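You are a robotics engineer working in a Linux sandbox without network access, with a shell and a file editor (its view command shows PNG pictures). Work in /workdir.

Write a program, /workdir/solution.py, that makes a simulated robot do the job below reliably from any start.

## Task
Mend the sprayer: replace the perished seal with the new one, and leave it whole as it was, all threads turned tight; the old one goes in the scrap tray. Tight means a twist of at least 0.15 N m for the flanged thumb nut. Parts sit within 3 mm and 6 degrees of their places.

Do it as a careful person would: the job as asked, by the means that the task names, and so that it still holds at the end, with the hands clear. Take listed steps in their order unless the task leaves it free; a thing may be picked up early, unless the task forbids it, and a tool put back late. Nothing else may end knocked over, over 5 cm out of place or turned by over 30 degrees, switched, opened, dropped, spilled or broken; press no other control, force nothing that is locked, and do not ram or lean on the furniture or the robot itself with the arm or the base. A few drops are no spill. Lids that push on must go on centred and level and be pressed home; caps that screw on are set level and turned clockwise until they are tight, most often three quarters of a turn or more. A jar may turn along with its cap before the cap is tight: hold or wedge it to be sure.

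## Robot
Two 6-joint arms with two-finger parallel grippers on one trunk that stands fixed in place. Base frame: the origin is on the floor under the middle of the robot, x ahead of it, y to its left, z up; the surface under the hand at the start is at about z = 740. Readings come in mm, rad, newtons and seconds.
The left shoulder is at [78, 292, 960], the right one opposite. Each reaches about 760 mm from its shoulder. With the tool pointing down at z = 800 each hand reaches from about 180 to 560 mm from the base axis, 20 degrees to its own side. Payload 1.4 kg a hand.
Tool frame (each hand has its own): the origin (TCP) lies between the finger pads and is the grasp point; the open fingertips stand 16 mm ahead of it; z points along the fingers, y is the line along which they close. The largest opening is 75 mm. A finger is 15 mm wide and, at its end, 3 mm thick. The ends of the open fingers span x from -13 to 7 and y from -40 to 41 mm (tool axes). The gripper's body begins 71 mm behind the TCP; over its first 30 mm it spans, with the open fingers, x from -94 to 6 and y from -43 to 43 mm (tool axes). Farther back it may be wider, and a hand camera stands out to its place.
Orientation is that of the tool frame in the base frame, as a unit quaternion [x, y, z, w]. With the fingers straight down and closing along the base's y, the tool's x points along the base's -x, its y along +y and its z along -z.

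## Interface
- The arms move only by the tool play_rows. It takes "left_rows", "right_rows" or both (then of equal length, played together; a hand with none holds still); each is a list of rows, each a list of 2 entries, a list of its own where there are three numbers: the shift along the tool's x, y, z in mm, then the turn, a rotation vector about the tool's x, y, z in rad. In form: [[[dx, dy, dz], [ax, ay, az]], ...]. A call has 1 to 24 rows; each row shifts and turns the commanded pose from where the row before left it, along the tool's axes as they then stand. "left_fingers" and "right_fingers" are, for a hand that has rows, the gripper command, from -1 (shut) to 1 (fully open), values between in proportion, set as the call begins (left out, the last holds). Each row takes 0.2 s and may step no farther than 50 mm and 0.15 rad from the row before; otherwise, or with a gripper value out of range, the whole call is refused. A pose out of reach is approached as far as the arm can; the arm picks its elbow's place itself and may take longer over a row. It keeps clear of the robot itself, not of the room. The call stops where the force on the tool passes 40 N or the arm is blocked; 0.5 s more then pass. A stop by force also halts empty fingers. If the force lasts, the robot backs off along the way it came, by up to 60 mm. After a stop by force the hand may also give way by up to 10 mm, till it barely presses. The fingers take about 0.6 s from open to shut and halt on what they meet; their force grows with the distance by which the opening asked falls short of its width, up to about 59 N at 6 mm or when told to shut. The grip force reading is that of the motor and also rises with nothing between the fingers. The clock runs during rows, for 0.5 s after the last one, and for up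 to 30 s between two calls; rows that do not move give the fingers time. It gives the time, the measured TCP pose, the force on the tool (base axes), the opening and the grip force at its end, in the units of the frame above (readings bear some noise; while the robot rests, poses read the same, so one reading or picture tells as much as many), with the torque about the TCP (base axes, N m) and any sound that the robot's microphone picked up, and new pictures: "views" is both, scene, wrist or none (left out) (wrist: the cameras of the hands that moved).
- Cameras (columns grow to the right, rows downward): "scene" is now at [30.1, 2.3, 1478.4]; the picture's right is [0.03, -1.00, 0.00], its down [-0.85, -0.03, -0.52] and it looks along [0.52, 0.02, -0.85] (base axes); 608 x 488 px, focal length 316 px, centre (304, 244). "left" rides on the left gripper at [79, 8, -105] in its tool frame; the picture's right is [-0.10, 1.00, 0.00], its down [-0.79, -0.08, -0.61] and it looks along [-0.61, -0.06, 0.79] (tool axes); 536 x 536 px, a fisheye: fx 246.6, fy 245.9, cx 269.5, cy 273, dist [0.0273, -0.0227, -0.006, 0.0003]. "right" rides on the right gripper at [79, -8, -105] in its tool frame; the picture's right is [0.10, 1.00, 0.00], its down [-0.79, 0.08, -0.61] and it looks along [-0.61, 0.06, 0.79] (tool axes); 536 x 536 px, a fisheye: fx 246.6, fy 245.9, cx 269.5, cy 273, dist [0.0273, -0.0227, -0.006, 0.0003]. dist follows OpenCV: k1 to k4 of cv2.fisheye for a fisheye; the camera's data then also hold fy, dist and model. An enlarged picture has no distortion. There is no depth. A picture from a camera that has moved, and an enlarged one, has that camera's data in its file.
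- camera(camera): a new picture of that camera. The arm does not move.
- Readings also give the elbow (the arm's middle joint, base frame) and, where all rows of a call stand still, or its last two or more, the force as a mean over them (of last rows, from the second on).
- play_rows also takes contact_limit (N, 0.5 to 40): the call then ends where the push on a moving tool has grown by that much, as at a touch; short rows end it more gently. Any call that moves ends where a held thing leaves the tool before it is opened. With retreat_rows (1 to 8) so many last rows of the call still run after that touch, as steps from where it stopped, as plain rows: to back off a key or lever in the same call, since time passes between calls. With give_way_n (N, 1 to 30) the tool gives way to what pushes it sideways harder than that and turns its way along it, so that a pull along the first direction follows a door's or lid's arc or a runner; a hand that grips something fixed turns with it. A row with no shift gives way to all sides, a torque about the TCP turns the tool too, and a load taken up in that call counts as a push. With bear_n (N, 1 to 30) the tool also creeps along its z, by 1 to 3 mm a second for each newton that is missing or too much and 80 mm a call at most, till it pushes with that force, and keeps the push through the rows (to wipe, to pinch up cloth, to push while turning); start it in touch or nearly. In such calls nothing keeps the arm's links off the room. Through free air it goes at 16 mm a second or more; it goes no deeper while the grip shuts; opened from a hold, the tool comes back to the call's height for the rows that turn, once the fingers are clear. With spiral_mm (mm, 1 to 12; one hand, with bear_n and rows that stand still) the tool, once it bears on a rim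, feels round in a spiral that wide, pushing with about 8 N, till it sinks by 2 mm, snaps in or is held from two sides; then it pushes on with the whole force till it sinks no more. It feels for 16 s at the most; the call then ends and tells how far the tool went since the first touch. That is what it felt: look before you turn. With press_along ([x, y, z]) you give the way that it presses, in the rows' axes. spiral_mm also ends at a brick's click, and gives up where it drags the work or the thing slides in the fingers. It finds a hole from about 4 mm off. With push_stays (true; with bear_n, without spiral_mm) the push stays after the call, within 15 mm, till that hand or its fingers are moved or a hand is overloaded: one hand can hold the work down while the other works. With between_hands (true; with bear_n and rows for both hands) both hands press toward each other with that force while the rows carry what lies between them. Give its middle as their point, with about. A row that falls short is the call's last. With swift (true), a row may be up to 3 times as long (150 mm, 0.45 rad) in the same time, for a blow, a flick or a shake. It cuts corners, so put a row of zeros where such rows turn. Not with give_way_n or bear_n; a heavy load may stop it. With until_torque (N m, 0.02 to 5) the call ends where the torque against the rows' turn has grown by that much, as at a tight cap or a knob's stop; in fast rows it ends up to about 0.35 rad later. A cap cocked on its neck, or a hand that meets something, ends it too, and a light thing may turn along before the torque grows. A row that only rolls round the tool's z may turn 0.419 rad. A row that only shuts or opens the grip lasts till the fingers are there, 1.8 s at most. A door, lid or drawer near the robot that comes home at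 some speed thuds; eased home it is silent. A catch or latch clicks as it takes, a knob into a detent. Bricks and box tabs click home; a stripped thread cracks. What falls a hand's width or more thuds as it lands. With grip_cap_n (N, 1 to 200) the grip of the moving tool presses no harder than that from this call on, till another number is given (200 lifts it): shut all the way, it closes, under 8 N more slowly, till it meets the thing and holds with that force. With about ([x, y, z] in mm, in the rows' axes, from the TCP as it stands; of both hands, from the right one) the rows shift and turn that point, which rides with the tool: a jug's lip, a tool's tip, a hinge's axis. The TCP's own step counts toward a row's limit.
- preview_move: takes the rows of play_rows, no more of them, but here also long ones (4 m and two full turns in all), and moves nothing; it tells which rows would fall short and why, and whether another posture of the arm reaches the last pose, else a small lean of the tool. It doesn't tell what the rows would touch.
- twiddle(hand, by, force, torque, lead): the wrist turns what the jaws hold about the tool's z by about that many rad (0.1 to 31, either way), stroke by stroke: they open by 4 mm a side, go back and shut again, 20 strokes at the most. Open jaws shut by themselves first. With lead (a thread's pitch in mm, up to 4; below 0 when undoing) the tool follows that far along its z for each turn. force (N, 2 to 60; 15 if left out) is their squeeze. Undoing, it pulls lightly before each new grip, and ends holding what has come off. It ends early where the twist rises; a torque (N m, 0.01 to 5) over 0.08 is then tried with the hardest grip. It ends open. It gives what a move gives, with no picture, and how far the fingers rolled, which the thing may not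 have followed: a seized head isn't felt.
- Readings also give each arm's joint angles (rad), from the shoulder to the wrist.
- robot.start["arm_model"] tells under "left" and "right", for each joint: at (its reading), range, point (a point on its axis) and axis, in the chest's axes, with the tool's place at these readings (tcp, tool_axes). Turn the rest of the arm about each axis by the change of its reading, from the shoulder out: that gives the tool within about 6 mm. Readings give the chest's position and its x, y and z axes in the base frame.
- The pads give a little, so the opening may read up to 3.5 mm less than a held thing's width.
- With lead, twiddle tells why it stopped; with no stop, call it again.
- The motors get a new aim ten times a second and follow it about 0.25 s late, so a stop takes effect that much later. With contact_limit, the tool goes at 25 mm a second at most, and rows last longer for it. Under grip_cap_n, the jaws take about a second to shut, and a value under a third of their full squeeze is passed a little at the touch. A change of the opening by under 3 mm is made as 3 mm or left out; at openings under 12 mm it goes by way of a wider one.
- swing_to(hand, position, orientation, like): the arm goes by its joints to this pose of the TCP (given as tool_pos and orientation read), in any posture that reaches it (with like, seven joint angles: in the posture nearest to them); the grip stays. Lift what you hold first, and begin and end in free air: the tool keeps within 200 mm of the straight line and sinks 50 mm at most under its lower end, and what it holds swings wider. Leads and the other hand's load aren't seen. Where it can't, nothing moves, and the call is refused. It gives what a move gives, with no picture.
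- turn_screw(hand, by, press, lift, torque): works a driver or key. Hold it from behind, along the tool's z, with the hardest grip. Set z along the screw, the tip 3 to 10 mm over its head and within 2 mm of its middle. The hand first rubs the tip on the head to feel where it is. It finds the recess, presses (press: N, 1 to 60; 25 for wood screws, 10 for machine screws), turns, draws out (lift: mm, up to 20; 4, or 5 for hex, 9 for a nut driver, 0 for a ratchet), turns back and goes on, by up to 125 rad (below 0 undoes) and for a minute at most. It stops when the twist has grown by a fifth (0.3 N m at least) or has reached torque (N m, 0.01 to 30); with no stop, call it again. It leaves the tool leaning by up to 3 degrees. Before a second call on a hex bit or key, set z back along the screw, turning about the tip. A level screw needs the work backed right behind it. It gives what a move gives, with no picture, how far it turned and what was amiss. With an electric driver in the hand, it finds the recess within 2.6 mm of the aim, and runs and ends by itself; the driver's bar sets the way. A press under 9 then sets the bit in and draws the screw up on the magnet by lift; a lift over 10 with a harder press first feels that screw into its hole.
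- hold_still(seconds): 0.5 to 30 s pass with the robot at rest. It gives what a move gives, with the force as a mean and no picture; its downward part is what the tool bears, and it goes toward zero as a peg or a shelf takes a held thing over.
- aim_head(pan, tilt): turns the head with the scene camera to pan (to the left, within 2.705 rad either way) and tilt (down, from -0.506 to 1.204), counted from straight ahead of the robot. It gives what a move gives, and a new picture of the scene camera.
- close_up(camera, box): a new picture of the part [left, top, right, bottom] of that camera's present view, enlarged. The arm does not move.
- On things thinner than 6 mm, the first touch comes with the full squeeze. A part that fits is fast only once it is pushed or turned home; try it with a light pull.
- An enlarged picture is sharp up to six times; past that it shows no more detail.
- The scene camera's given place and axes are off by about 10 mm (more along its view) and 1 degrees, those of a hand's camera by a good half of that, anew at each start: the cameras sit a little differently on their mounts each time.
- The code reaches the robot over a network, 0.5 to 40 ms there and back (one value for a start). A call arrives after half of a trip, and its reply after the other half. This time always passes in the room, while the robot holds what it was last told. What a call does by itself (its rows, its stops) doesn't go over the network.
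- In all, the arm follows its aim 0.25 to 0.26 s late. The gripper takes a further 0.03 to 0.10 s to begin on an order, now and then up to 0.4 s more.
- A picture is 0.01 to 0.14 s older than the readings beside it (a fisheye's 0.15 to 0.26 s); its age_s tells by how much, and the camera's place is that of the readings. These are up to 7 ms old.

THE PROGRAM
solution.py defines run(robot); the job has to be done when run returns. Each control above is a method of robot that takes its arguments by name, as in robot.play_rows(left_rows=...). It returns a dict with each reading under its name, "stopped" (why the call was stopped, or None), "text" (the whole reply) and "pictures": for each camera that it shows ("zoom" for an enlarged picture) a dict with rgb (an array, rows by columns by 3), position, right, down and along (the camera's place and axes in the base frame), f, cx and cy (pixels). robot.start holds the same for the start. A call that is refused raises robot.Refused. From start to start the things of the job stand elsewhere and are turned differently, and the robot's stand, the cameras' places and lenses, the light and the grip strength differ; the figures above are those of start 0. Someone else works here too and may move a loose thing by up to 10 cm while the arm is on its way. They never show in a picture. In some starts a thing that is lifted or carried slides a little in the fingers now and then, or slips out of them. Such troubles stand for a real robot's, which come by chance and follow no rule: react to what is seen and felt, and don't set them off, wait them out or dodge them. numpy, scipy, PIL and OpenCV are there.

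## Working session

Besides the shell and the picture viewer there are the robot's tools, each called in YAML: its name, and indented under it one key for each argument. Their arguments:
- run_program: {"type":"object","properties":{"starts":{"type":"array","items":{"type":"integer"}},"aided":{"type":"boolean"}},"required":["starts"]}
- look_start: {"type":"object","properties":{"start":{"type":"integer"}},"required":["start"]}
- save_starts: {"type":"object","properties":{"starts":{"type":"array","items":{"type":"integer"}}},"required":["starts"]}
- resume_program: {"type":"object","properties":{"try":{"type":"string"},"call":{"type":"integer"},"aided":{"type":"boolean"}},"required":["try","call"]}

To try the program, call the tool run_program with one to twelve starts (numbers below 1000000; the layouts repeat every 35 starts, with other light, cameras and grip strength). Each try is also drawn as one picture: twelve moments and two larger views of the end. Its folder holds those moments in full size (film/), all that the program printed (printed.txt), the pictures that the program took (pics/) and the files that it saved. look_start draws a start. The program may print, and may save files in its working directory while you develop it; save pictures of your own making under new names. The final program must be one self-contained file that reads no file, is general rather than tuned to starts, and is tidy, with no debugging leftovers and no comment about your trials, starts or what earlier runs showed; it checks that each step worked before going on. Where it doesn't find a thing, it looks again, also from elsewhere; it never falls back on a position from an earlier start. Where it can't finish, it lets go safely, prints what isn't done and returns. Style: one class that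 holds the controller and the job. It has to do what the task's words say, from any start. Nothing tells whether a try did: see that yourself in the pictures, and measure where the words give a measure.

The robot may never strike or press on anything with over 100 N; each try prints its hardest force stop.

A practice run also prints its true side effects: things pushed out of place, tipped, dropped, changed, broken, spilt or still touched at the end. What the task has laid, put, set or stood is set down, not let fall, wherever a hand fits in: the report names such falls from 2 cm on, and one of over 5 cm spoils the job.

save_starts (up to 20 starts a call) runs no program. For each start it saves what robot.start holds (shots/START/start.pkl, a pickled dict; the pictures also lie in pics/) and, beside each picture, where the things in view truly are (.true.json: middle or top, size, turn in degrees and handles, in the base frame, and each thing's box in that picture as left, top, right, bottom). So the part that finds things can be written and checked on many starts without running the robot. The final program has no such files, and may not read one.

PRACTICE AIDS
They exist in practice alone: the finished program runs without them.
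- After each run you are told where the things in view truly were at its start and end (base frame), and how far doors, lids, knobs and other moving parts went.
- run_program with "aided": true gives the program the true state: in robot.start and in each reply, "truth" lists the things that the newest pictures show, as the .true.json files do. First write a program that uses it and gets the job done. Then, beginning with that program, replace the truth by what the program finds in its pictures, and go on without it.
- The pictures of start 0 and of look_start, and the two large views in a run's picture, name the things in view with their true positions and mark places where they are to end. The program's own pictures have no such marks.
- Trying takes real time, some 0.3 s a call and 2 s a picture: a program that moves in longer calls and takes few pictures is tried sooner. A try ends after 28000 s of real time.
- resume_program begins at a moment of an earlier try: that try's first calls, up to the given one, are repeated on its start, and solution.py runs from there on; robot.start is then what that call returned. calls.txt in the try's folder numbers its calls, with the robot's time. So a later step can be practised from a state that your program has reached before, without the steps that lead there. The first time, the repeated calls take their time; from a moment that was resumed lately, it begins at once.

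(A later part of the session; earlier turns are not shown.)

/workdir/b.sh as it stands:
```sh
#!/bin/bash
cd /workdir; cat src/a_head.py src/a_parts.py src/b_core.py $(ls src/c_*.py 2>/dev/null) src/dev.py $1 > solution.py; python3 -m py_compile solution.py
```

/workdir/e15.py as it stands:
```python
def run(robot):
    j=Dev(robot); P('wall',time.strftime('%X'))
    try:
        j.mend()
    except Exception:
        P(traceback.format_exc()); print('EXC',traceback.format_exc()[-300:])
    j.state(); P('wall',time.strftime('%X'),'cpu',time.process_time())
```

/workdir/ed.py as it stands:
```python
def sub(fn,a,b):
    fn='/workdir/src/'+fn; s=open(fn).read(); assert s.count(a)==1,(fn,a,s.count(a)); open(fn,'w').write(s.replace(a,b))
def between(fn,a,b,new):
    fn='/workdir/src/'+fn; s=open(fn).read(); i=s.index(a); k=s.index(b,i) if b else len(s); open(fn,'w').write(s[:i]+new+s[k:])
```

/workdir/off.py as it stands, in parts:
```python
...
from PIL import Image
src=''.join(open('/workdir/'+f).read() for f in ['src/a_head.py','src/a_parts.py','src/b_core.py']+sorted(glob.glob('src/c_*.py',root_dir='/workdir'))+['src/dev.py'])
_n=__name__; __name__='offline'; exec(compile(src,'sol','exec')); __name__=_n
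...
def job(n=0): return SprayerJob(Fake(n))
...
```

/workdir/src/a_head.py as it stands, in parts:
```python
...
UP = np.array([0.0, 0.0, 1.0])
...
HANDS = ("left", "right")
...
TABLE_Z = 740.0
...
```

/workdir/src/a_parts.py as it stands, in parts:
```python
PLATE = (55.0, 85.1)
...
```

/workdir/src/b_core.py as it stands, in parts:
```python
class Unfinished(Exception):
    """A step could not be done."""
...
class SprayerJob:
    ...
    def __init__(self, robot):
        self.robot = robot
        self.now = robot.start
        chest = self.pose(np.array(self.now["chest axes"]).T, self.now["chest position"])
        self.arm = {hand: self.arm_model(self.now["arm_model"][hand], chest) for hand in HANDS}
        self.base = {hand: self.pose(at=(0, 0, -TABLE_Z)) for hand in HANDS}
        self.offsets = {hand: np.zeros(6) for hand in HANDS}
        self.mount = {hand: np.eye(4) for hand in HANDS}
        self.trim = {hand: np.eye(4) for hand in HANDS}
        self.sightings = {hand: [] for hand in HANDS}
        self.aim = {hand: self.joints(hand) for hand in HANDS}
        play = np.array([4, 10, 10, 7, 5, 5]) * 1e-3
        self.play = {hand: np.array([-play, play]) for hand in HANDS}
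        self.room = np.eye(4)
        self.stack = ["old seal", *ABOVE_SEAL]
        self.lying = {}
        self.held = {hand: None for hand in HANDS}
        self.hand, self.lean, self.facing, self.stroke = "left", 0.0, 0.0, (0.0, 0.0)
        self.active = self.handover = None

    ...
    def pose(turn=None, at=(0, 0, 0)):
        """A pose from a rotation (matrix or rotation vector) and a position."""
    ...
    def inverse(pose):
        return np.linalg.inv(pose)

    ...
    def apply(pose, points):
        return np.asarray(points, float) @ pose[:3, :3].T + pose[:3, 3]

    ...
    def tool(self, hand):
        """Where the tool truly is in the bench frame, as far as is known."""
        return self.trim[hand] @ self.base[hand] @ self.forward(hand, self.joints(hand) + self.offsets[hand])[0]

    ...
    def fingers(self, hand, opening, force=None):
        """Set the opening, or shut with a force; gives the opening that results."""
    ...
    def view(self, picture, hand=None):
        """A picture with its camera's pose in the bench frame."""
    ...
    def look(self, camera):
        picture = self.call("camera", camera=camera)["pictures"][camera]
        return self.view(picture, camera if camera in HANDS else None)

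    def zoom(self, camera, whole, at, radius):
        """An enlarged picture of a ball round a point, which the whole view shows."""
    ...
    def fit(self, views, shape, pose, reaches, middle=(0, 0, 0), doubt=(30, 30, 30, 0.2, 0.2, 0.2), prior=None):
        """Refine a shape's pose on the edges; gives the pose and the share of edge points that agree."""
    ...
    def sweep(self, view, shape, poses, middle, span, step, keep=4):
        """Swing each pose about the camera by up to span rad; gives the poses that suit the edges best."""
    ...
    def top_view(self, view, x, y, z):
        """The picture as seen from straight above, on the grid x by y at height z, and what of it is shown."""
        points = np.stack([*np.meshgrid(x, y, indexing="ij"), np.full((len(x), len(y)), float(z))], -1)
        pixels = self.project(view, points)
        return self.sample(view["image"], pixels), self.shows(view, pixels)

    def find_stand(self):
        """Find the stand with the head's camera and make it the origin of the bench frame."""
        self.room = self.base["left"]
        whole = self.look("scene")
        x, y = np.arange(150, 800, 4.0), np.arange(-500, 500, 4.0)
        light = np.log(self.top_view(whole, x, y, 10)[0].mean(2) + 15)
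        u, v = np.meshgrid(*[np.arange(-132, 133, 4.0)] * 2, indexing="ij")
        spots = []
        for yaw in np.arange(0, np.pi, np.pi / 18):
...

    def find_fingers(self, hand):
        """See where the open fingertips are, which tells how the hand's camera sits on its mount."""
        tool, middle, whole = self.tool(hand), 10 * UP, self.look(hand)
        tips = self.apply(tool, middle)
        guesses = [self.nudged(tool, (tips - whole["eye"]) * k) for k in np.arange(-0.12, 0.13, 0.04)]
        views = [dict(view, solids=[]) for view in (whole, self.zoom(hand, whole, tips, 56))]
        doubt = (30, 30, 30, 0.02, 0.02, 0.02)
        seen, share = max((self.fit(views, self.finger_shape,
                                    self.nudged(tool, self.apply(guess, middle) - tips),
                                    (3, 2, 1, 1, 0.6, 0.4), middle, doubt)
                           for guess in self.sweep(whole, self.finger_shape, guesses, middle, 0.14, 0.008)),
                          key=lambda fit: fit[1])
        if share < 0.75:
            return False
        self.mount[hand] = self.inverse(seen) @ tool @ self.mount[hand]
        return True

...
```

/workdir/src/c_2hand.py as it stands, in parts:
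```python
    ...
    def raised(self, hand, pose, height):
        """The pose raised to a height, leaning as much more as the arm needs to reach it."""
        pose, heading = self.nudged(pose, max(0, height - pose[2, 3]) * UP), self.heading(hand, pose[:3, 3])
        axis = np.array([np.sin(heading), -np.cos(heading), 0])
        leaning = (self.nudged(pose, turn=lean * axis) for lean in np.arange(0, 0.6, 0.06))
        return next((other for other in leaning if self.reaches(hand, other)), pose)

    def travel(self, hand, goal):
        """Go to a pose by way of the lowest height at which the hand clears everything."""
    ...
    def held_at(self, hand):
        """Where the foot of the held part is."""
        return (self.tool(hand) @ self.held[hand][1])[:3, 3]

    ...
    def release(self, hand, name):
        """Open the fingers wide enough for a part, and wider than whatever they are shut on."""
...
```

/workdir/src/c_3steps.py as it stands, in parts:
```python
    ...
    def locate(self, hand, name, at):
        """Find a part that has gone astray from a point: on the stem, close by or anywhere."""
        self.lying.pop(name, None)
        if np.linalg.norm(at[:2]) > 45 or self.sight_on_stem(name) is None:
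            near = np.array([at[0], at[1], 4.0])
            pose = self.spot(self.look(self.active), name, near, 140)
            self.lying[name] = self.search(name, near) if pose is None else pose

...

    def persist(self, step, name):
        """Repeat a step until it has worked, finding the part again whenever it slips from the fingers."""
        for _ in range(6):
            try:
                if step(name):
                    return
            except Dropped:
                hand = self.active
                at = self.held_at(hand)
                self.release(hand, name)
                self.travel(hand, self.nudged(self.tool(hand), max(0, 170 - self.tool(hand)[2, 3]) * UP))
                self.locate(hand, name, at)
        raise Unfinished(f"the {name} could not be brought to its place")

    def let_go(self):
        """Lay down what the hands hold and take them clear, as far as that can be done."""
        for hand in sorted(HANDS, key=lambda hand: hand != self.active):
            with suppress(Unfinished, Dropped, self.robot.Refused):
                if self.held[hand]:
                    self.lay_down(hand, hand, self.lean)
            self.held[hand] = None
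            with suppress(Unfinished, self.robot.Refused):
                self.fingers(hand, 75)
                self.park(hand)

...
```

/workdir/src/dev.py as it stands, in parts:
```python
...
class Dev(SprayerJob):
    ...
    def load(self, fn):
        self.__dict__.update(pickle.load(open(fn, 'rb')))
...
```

View /workdir/pics/a.png

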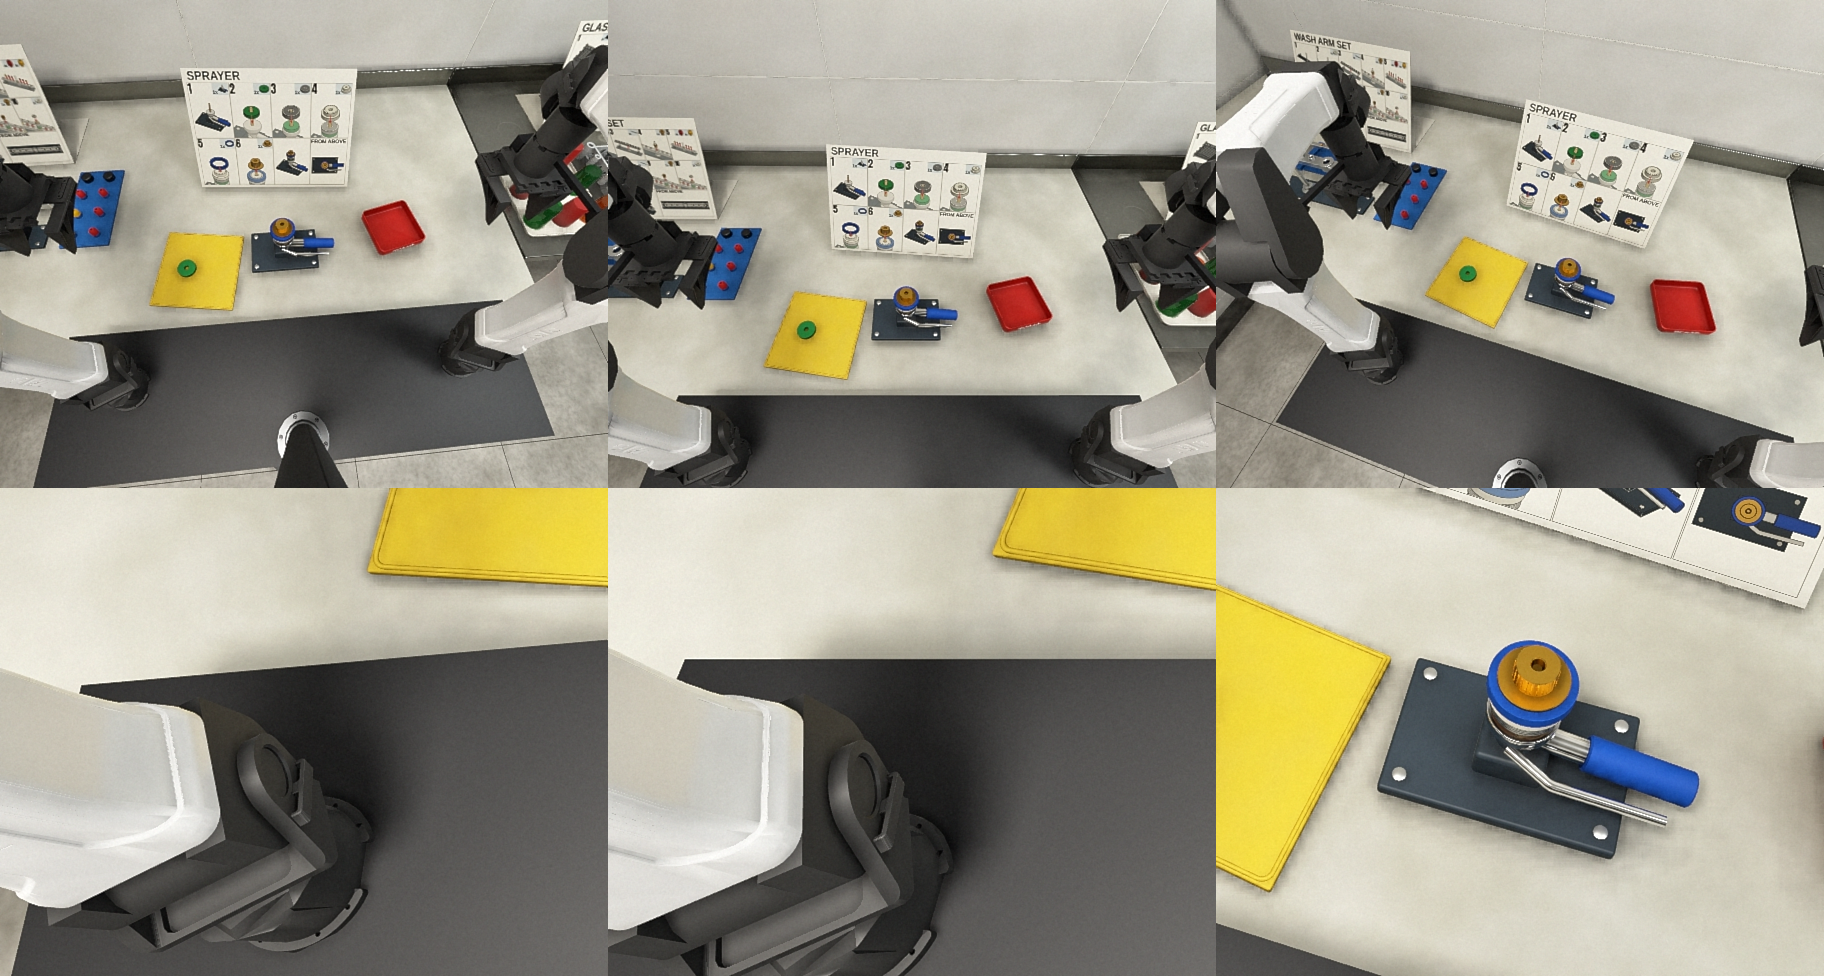

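```bash
cd /workdir && python3 - <<'E'
from ed import *
between('b_core.py','    def find_stand(self):','    def find_fingers','''    def dark_plates(self, view):
        """The likeliest places and turns of the stand's plate, a dark oblong on a light table."""
        x, y = np.arange(250, 800, 4.0), np.arange(-500, 500, 4.0)
        light = np.log(self.top_view(view, x, y, 10)[0].mean(2) + 15)
        u, v = np.meshgrid(*[np.arange(-132, 133, 4.0)] * 2, indexing="ij")
        yaws, merits = np.arange(0, np.pi, np.pi / 18), []
        for yaw in yaws:
            a, b = u * np.cos(yaw) + v * np.sin(yaw), v * np.cos(yaw) - u * np.sin(yaw)
            within = np.abs(a) < PLATE[0], np.abs(b) < PLATE[1]
            zones = [within[0] & within[1]]
            zones += [within[1] & (np.abs(s * a - PLATE[0] - 14) < 8) for s in (-1, 1)]
            zones += [within[0] & (np.abs(s * b - PLATE[1] - 14) < 8) for s in (-1, 1)]
            means = [cv2.filter2D(light, -1, zone / zone.sum()) for zone in zones]
            merits.append(np.min(means[1:], 0) + np.mean(means[1:], 0) - 2 * means[0])
        merits = np.array(merits)
        for _ in range(3):
            k, i, j = np.unravel_index(merits.argmax(), merits.shape)
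            merits[:, np.hypot(x[:, None] - x[i], y - y[j]) < 100] = -np.inf
            yield np.array([x[i], y[j], 0]), yaws[k]

    def find_stand(self):
        """Find the stand with the head's camera and make it the origin of the bench frame."""
        whole, middle, doubt = self.look("scene"), 50 * UP, (30, 30, 10, 0.02, 0.02, 0.2)
        for at, yaw in self.dark_plates(whole):
            near = self.zoom("scene", whole, at + middle, 170)
            guesses = [self.pose((yaw + half + turn) * UP, at)
                       for half in (0, np.pi) for turn in (-0.2, -0.1, 0, 0.1, 0.2)]
            stand, share = max((self.fit([near], self.stand_shape, guess, (6, 4, 3, 2, 1.5), middle, doubt)
                                for guess in self.sweep(near, self.stand_shape, guesses, middle, 0.04, 0.004)),
                               key=lambda fit: fit[1])
            if share > 0.55:
                sight = self.apply(stand, middle) - near["eye"]
                foot = near["eye"] + sight * (middle[2] - near["eye"][2]) / sight[2] - middle
                self.room = self.inverse(self.pose(np.arctan2(stand[1, 0], stand[0, 0]) * UP, foot)) @ self.room
                self.base = {hand: self.room for hand in HANDS}
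                return True
        return False

''')
sub('a_parts.py','''        self.base = {hand: self.pose(at=(0, 0, -TABLE_Z)) for hand in HANDS}
''','''        self.room = self.pose(at=(0, 0, -TABLE_Z))
        self.base = {hand: self.room for hand in HANDS}
''')
sub('a_parts.py','''        self.room = np.eye(4)
''','')
between('c_3steps.py','    def persist(self, step, name):','    def let_go','''    def persist(self, step, name):
        """Repeat a step until it has worked, finding the part again whenever it slips from the fingers."""
        setbacks = 0
        for _ in range(7):
            try:
                if step(name):
                    return
            except Dropped:
                hand = self.active
                at = self.held_at(hand)
                self.release(hand, name)
                self.travel(hand, self.raised(hand, self.tool(hand), 170))
                self.locate(hand, name, at)
            except Unfinished:
                setbacks += 1
                if setbacks == 3:
                    raise
        raise Unfinished(f"the {name} could not be brought to its place")

''')
E
cat > t5.py <<'E'
from off import *
def pic(fn):
    d=json.load(open(fn+'.json')); d['rgb']=np.array(Image.open(fn+'.png').convert('RGB')); return d
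for R in sorted(glob.glob('runs/02[2-4]_start*')):
    s=int(R.split('start')[1]); j=job(s%35)
    fs=sorted(glob.glob(R+'/pics/*_scene.json'))
    if len(fs)<2 or not fs[1].endswith('004_scene.json'): continue
    print(R,[(a[:2].tolist(),round(y,2)) for a,y in j.dark_plates(j.view(pic(fs[1][:-5])))])
E
python3 t5.py; cat plan.py | head -60
```

```text
runs/023_start2 [([498.0, -440.0], np.float64(2.09)), ([506.0, -180.0], np.float64(2.97)), ([250.0, -128.0], np.float64(1.57))]
runs/023_start5 [([798.0, -500.0], np.float64(1.05)), ([794.0, -172.0], np.float64(0.52)), ([794.0, -68.0], np.float64(2.62))]
runs/023_start6 [([794.0, 92.0], np.float64(0.52)), ([794.0, 204.0], np.float64(0.7)), ([254.0, -180.0], np.float64(2.62))]
runs/024_start0 [([794.0, 124.0], np.float64(0.52)), ([794.0, 276.0], np.float64(2.62)), ([798.0, -500.0], np.float64(0.7))]
runs/024_start13 [([506.0, -452.0], np.float64(2.27)), ([526.0, -152.0], np.float64(0.52)), ([538.0, 156.0], np.float64(2.79))]
runs/024_start16 [([674.0, 68.0], np.float64(2.79)), ([694.0, -76.0], np.float64(1.92)), ([326.0, -268.0], np.float64(0.17))]
runs/024_start17 [([782.0, 348.0], np.float64(1.75)), ([742.0, 232.0], np.float64(0.35)), ([786.0, -332.0], np.float64(0.7))]
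runs/024_start18 [([662.0, 4.0], np.float64(1.92)), ([666.0, 204.0], np.float64(0.7)), ([766.0, 12.0], np.float64(1.05))]
runs/024_start2 [([498.0, -440.0], np.float64(2.09)), ([506.0, -180.0], np.float64(2.97)), ([250.0, -128.0], np.float64(1.57))]
runs/024_start26 [([250.0, -500.0], np.float64(0.7)), ([250.0, -328.0], np.float64(0.7)), ([250.0, 496.0], np.float64(0.7))]
runs/024_start28 [([794.0, 128.0], np.float64(2.44)), ([798.0, -340.0], np.float64(0.52)), ([794.0, 228.0], np.float64(0.7))]
runs/024_start29 [([490.0, -492.0], np.float64(2.62)), ([490.0, -188.0], np.float64(2.62)), ([498.0, 112.0], np.float64(2.79))]
runs/024_start5 [([798.0, -500.0], np.float64(1.05)), ([794.0, -176.0], np.float64(0.52)), ([794.0, -68.0], np.float64(2.62))]
runs/024_start6 [([794.0, 92.0], np.float64(0.52)), ([794.0, 204.0], np.float64(0.7)), ([254.0, -180.0], np.float64(2.62))]
runs/024_start8 [([734.0, -56.0], np.float64(0.35)), ([782.0, 32.0], np.float64(2.27)), ([698.0, -500.0], np.float64(1.05))]
from off import *
import io
class Plan(SprayerJob):
    def __init__(s,n,rng):
        super().__init__(Fake(n)); s.robot.Refused=KeyError
        s.tr={t['name']:t for t in json.load(open(glob.glob(f'shots/{n}/pics/*scene.true.json')[0]))['things'] if 'centre' in t}
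        c=s.tr['spray valve stand']['centre']; s.S=np.array([c[0]+rng.normal(0,8),c[1]+21+rng.normal(0,8),740.]); s.S0=np.array([c[0],c[1]+21,740.])
        s.q={h:SprayerJob.joints(s,h) for h in HANDS}; s.now=dict(s.now); s.log=[]; s.prev=0; s.worst=(99,''); s.rng=rng; s.rows=0
    def joints(s,h): return s.q[h] if hasattr(s,'q') else SprayerJob.joints(s,h)
    def body(s,h,T):
        p=s.apply(T,s.hull(h,60)); return ((p[:,0]+s.S[0]<200)&(p[:,2]<135)).any()
    def clear_of_body(s,h,*g): s.prev+=1; return not any(s.body(h,T) for T in g)
    def follow(s,h,path,free=True,**o):
        for g in path:
            s.q[h],miss=s.solve(h,g,s.q[h]); s.rows+=1
            if miss>15: raise Unfinished(f'reach {h} {g[:3,3]} {[f.name for f in traceback.extract_stack()][-6:-1]}')
            if miss>3: s.log.append(f'miss {miss:.0f} {g[:3,3]}')
            if s.body(h,g): s.log.append(f'body {g[:3,3]}')
            pts=s.apply(g,s.hull(h,s.now[h+'_grip_width']))
            if np.linalg.norm(g[:2,3])>25:
                near=[k for k,p in s.lying.items() if np.linalg.norm(p[:2,3]-g[:2,3])<25]
                c=s.clearance(pts,near)
                if c<s.worst[0]: s.worst=(round(c),str(g[:3,3].round()))
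        s.aim[h]=s.q[h]; return True
    def fingers(s,h,o,force=None): s.now[h+'_grip_width']=o; return o
    def grip(s,h,name,hard=False): s.now[h+'_grip_width']=PARTS[name]['grip'][1]; return True
    def look(s,c): return {}
    def observe(s,*a): return [{},{}]
    def find_stand(s): s.room=s.pose(at=-s.S); s.base={h:s.room for h in HANDS}; return True
    def find_fingers(s,h): return True
    def sight_stand(s,h,v):
        if len(s.sightings[h])<3: s.sightings[h].append(0)
        return True
    def sight_held(s,h,v): return True
    def thing(s,nm,z):
        t=s.tr[nm]; return s.pose(np.radians(t['yaw'])*UP,np.r_[np.array(t['centre'][:2])-s.S0[:2],z])
    def search(s,name,near,wrong=()):
        if name=='tray': return s.thing('scrap tray',0)
        return s.pose(at=(s.thing('new seal',8) if 'new seal' in s.tr else s.thing('yellow spares board',8))[:3,3])
    def spot(s,v,name,*a): return s.lying[name]
    def fit_part(s,v,name,g,*a,**k): return s.lying[name]
    def sight_on_stem(s,name):
        h=s.hand; p=PARTS[name]; s.use(h); s.release(h,name); s.travel(h,s.over_stem(p['seat']+p['height']+22)); return s.pose(at=p['seat']*UP)
    def bare_places(s,v):
        g=np.array([(x,y,0.) for x in np.arange(-190,92,10) for y in np.arange(-290,382,10) if x+s.S0[0]>(218 if s.S0[0]<400 else 245)+38])
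        b=np.abs(s.apply(s.inverse(s.thing('yellow spares board',0)),g)[:,:2]).max(1); g[b<55,2]=8
        return [p for p in g[(b<55)|(b>145)] if s.clearance(p[None])>46]
    def lower(s,h,goal,beyond=9): s.move(h,goal); return 0.
    def set_down(s,h,at,hd):
        s.log.append(f'{s.held[h][0][:3]}:{h[0]}{at.astype(int).tolist()}'); return super().set_down(h,at,hd)
    def unscrew(s,z):
        s.move(s.hand,s.over_stem(z+7)); s.grip(s.hand,'nut'); s.lift_off('nut',z,10)
    def screw_on(s): return True
    def put_on(s,name): s.log.append(f'{name[:3]}^{s.hand[0]}{s.lean}'); super().put_on(name)
    def take_off(s,name): s.log.append(f'v{s.hand[0]}{s.lean}'); super().take_off(name)
    def let_go(s): s.log.append('FAIL')
if __name__=='__main__':
    for n in map(int,sys.argv[2:]):
        t=time.process_time(); j=Plan(n,np.random.default_rng(n+100*int(sys.argv[1]))); o=sys.stdout; sys.stdout=io.StringIO()
        try: j.mend()Traceback (most recent call last):
  File "<stdin>", line 41, in <module>
  File "/workdir/ed.py", line 2, in sub
    fn='/workdir/src/'+fn; s=open(fn).read(); assert s.count(a)==1,(fn,a,s.count(a)); open(fn,'w').write(s.replace(a,b))
                                                     ^^^^^^^^^^^^^
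AssertionError: ('/workdir/src/a_parts.py', '        self.base = {hand: self.pose(at=(0, 0, -TABLE_Z)) for hand in HANDS}\n', 0)
```

```bash
cd /workdir && python3 - <<'E'
from ed import *
sub('b_core.py','''        self.room = np.eye(4)
''','')
sub('b_core.py','''        self.base = {hand: self.pose(at=(0, 0, -TABLE_Z)) for hand in HANDS}
''','''        self.room = self.pose(at=(0, 0, -TABLE_Z))
        self.base = {hand: self.room for hand in HANDS}
''')
between('c_3steps.py','    def persist(self, step, name):','    def let_go','''    def persist(self, step, name):
        """Repeat a step until it has worked, finding the part again whenever it slips from the fingers."""
        setbacks = 0
        for _ in range(7):
            try:
                if step(name):
                    return
            except Dropped:
                hand = self.active
                at = self.held_at(hand)
                self.release(hand, name)
                self.travel(hand, self.raised(hand, self.tool(hand), 170))
                self.locate(hand, name, at)
            except Unfinished:
                setbacks += 1
                if setbacks == 3:
                    raise
        raise Unfinished(f"the {name} could not be brought to its place")

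''')
E
python3 t5.py
```

```text
runs/023_start2 [([518.0, 76.0], np.float64(0.0)), ([794.0, -76.0], np.float64(0.17)), ([542.0, -216.0], np.float64(0.7))]
runs/023_start5 [([798.0, -264.0], np.float64(1.57)), ([462.0, -60.0], np.float64(0.0)), ([406.0, -316.0], np.float64(1.05))]
runs/023_start6 [([442.0, 56.0], np.float64(0.0)), ([422.0, -228.0], np.float64(1.4)), ([698.0, -68.0], np.float64(2.62))]
runs/024_start0 [([454.0, 100.0], np.float64(0.0)), ([798.0, -152.0], np.float64(1.57)), ([454.0, -220.0], np.float64(1.05))]
runs/024_start13 [([546.0, 104.0], np.float64(0.0)), ([594.0, -216.0], np.float64(2.79)), ([250.0, -232.0], np.float64(0.0))]
runs/024_start16 [([378.0, 8.0], np.float64(0.0)), ([662.0, -84.0], np.float64(2.79)), ([422.0, -276.0], np.float64(0.35))]
runs/024_start17 [([414.0, 160.0], np.float64(0.0)), ([714.0, 40.0], np.float64(2.97)), ([430.0, -124.0], np.float64(0.0))]
runs/024_start18 [([362.0, 52.0], np.float64(0.0)), ([374.0, -224.0], np.float64(1.05)), ([662.0, -100.0], np.float64(2.97))]
runs/024_start2 [([518.0, 76.0], np.float64(0.0)), ([794.0, -76.0], np.float64(0.17)), ([542.0, -216.0], np.float64(0.7))]
runs/024_start26 [([402.0, 72.0], np.float64(0.0)), ([682.0, -100.0], np.float64(2.79)), ([390.0, -144.0], np.float64(1.57))]
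runs/024_start28 [([434.0, 104.0], np.float64(0.0)), ([714.0, 32.0], np.float64(2.79)), ([466.0, -152.0], np.float64(1.22))]
runs/024_start29 [([518.0, 52.0], np.float64(0.0)), ([534.0, -168.0], np.float64(1.4)), ([250.0, 72.0], np.float64(0.52))]
runs/024_start5 [([798.0, -264.0], np.float64(1.57)), ([462.0, -60.0], np.float64(0.0)), ([406.0, -316.0], np.float64(1.05))]
runs/024_start6 [([442.0, 56.0], np.float64(0.0)), ([422.0, -228.0], np.float64(1.4)), ([698.0, -68.0], np.float64(2.62))]
runs/024_start8 [([410.0, -20.0], np.float64(0.0)), ([698.0, -120.0], np.float64(2.79)), ([382.0, -336.0], np.float64(0.17))]
```

```bash
cd /workdir && sed -i 's/np.arange(250, 800, 4.0)/np.arange(250, 720, 4.0)/' src/b_core.py && sed -i 's/if miss>15/if miss>30/' plan.py && timeout 500 python3 plan.py 1 13 16 2 5 32 2>&1 | cut -c1-400; ./b.sh e15.py
```

```text
13 [515. 111.] l 0.36 ho [-110.  -60.    0.] prev 38 clear (7, '[-111.   24.   61.]') 6s vl0.36 nut:l[-110, 20, 0] vl0.36 rin:l[-100, 100, 0] vl0.36 fac:l[-70, -130, 0] vl0.36 str:l[-180, 0, 0] vl0.36 old:l[-110, -60, 0] old:r[49, -313, 4] new^l0.36 str^l0.36 fac^l0.36 rin^l0.36 nut^l0.36 
16 [365.  11.] l 0.18 ho None prev 60 clear (13, '[ -60. -149.   75.]') 8s vl0.18 nut:l[-60, -150, 0] vl0.18 rin:l[0, 160, 8] vl0.18 fac:l[-80, 170, 8] vl0.18 str:l[0, 360, 0] vr0.18 old:r[42, -293, 4] new^l0.18 str^l0.18 fac^l0.18 rin^l0.18 nut^l0.18 
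2 [515.  61.] l 0.45 ho [-110.  -20.    0.] prev 26 clear (11, '[-109.  -22.   19.]') 5s vl0.45 nut:l[-110, 60, 0] vl0.45 rin:l[-100, -100, 0] vl0.45 fac:l[-180, 10, 0] vl0.45 str:l[-60, -170, 0] vl0.45 old:l[-110, -20, 0] old:r[18, -295, 4] new^l0.45 str^l0.45 fac^l0.45 rin^l0.45 nut^l0.45 
5 [465. -39.] r 0.27 ho [-110.    0.    0.] prev 25 clear (7, '[-110.  -82.   61.]') 6s vr0.27 nut:r[-110, -80, 0] vr0.27 rin:r[-110, 80, 0] vr0.27 fac:r[-120, -150, 0] vr0.27 str:r[-180, -30, 0] vr0.27 old:r[-53, -264, 4] new^l0.45 str^r0.27 fac^r0.27 rin^r0.27 nut^r0.27 
32 [465. 161.] l 0.18 ho [-130.  -40.    0.] prev 20 clear (9, '[-111.   39.   96.]') 6s vl0.18 nut:l[-110, 40, 0] vl0.18 rin:l[-100, -110, 0] vl0.18 fac:l[-100, 110, 0] vl0.18 str:l[-40, -170, 0] vl0.18 old:l[-130, -40, 0] old:r[-29, -314, 4] new^l0.18 str^l0.18 fac^l0.18 rin^l0.18 nut^l0.18 
```

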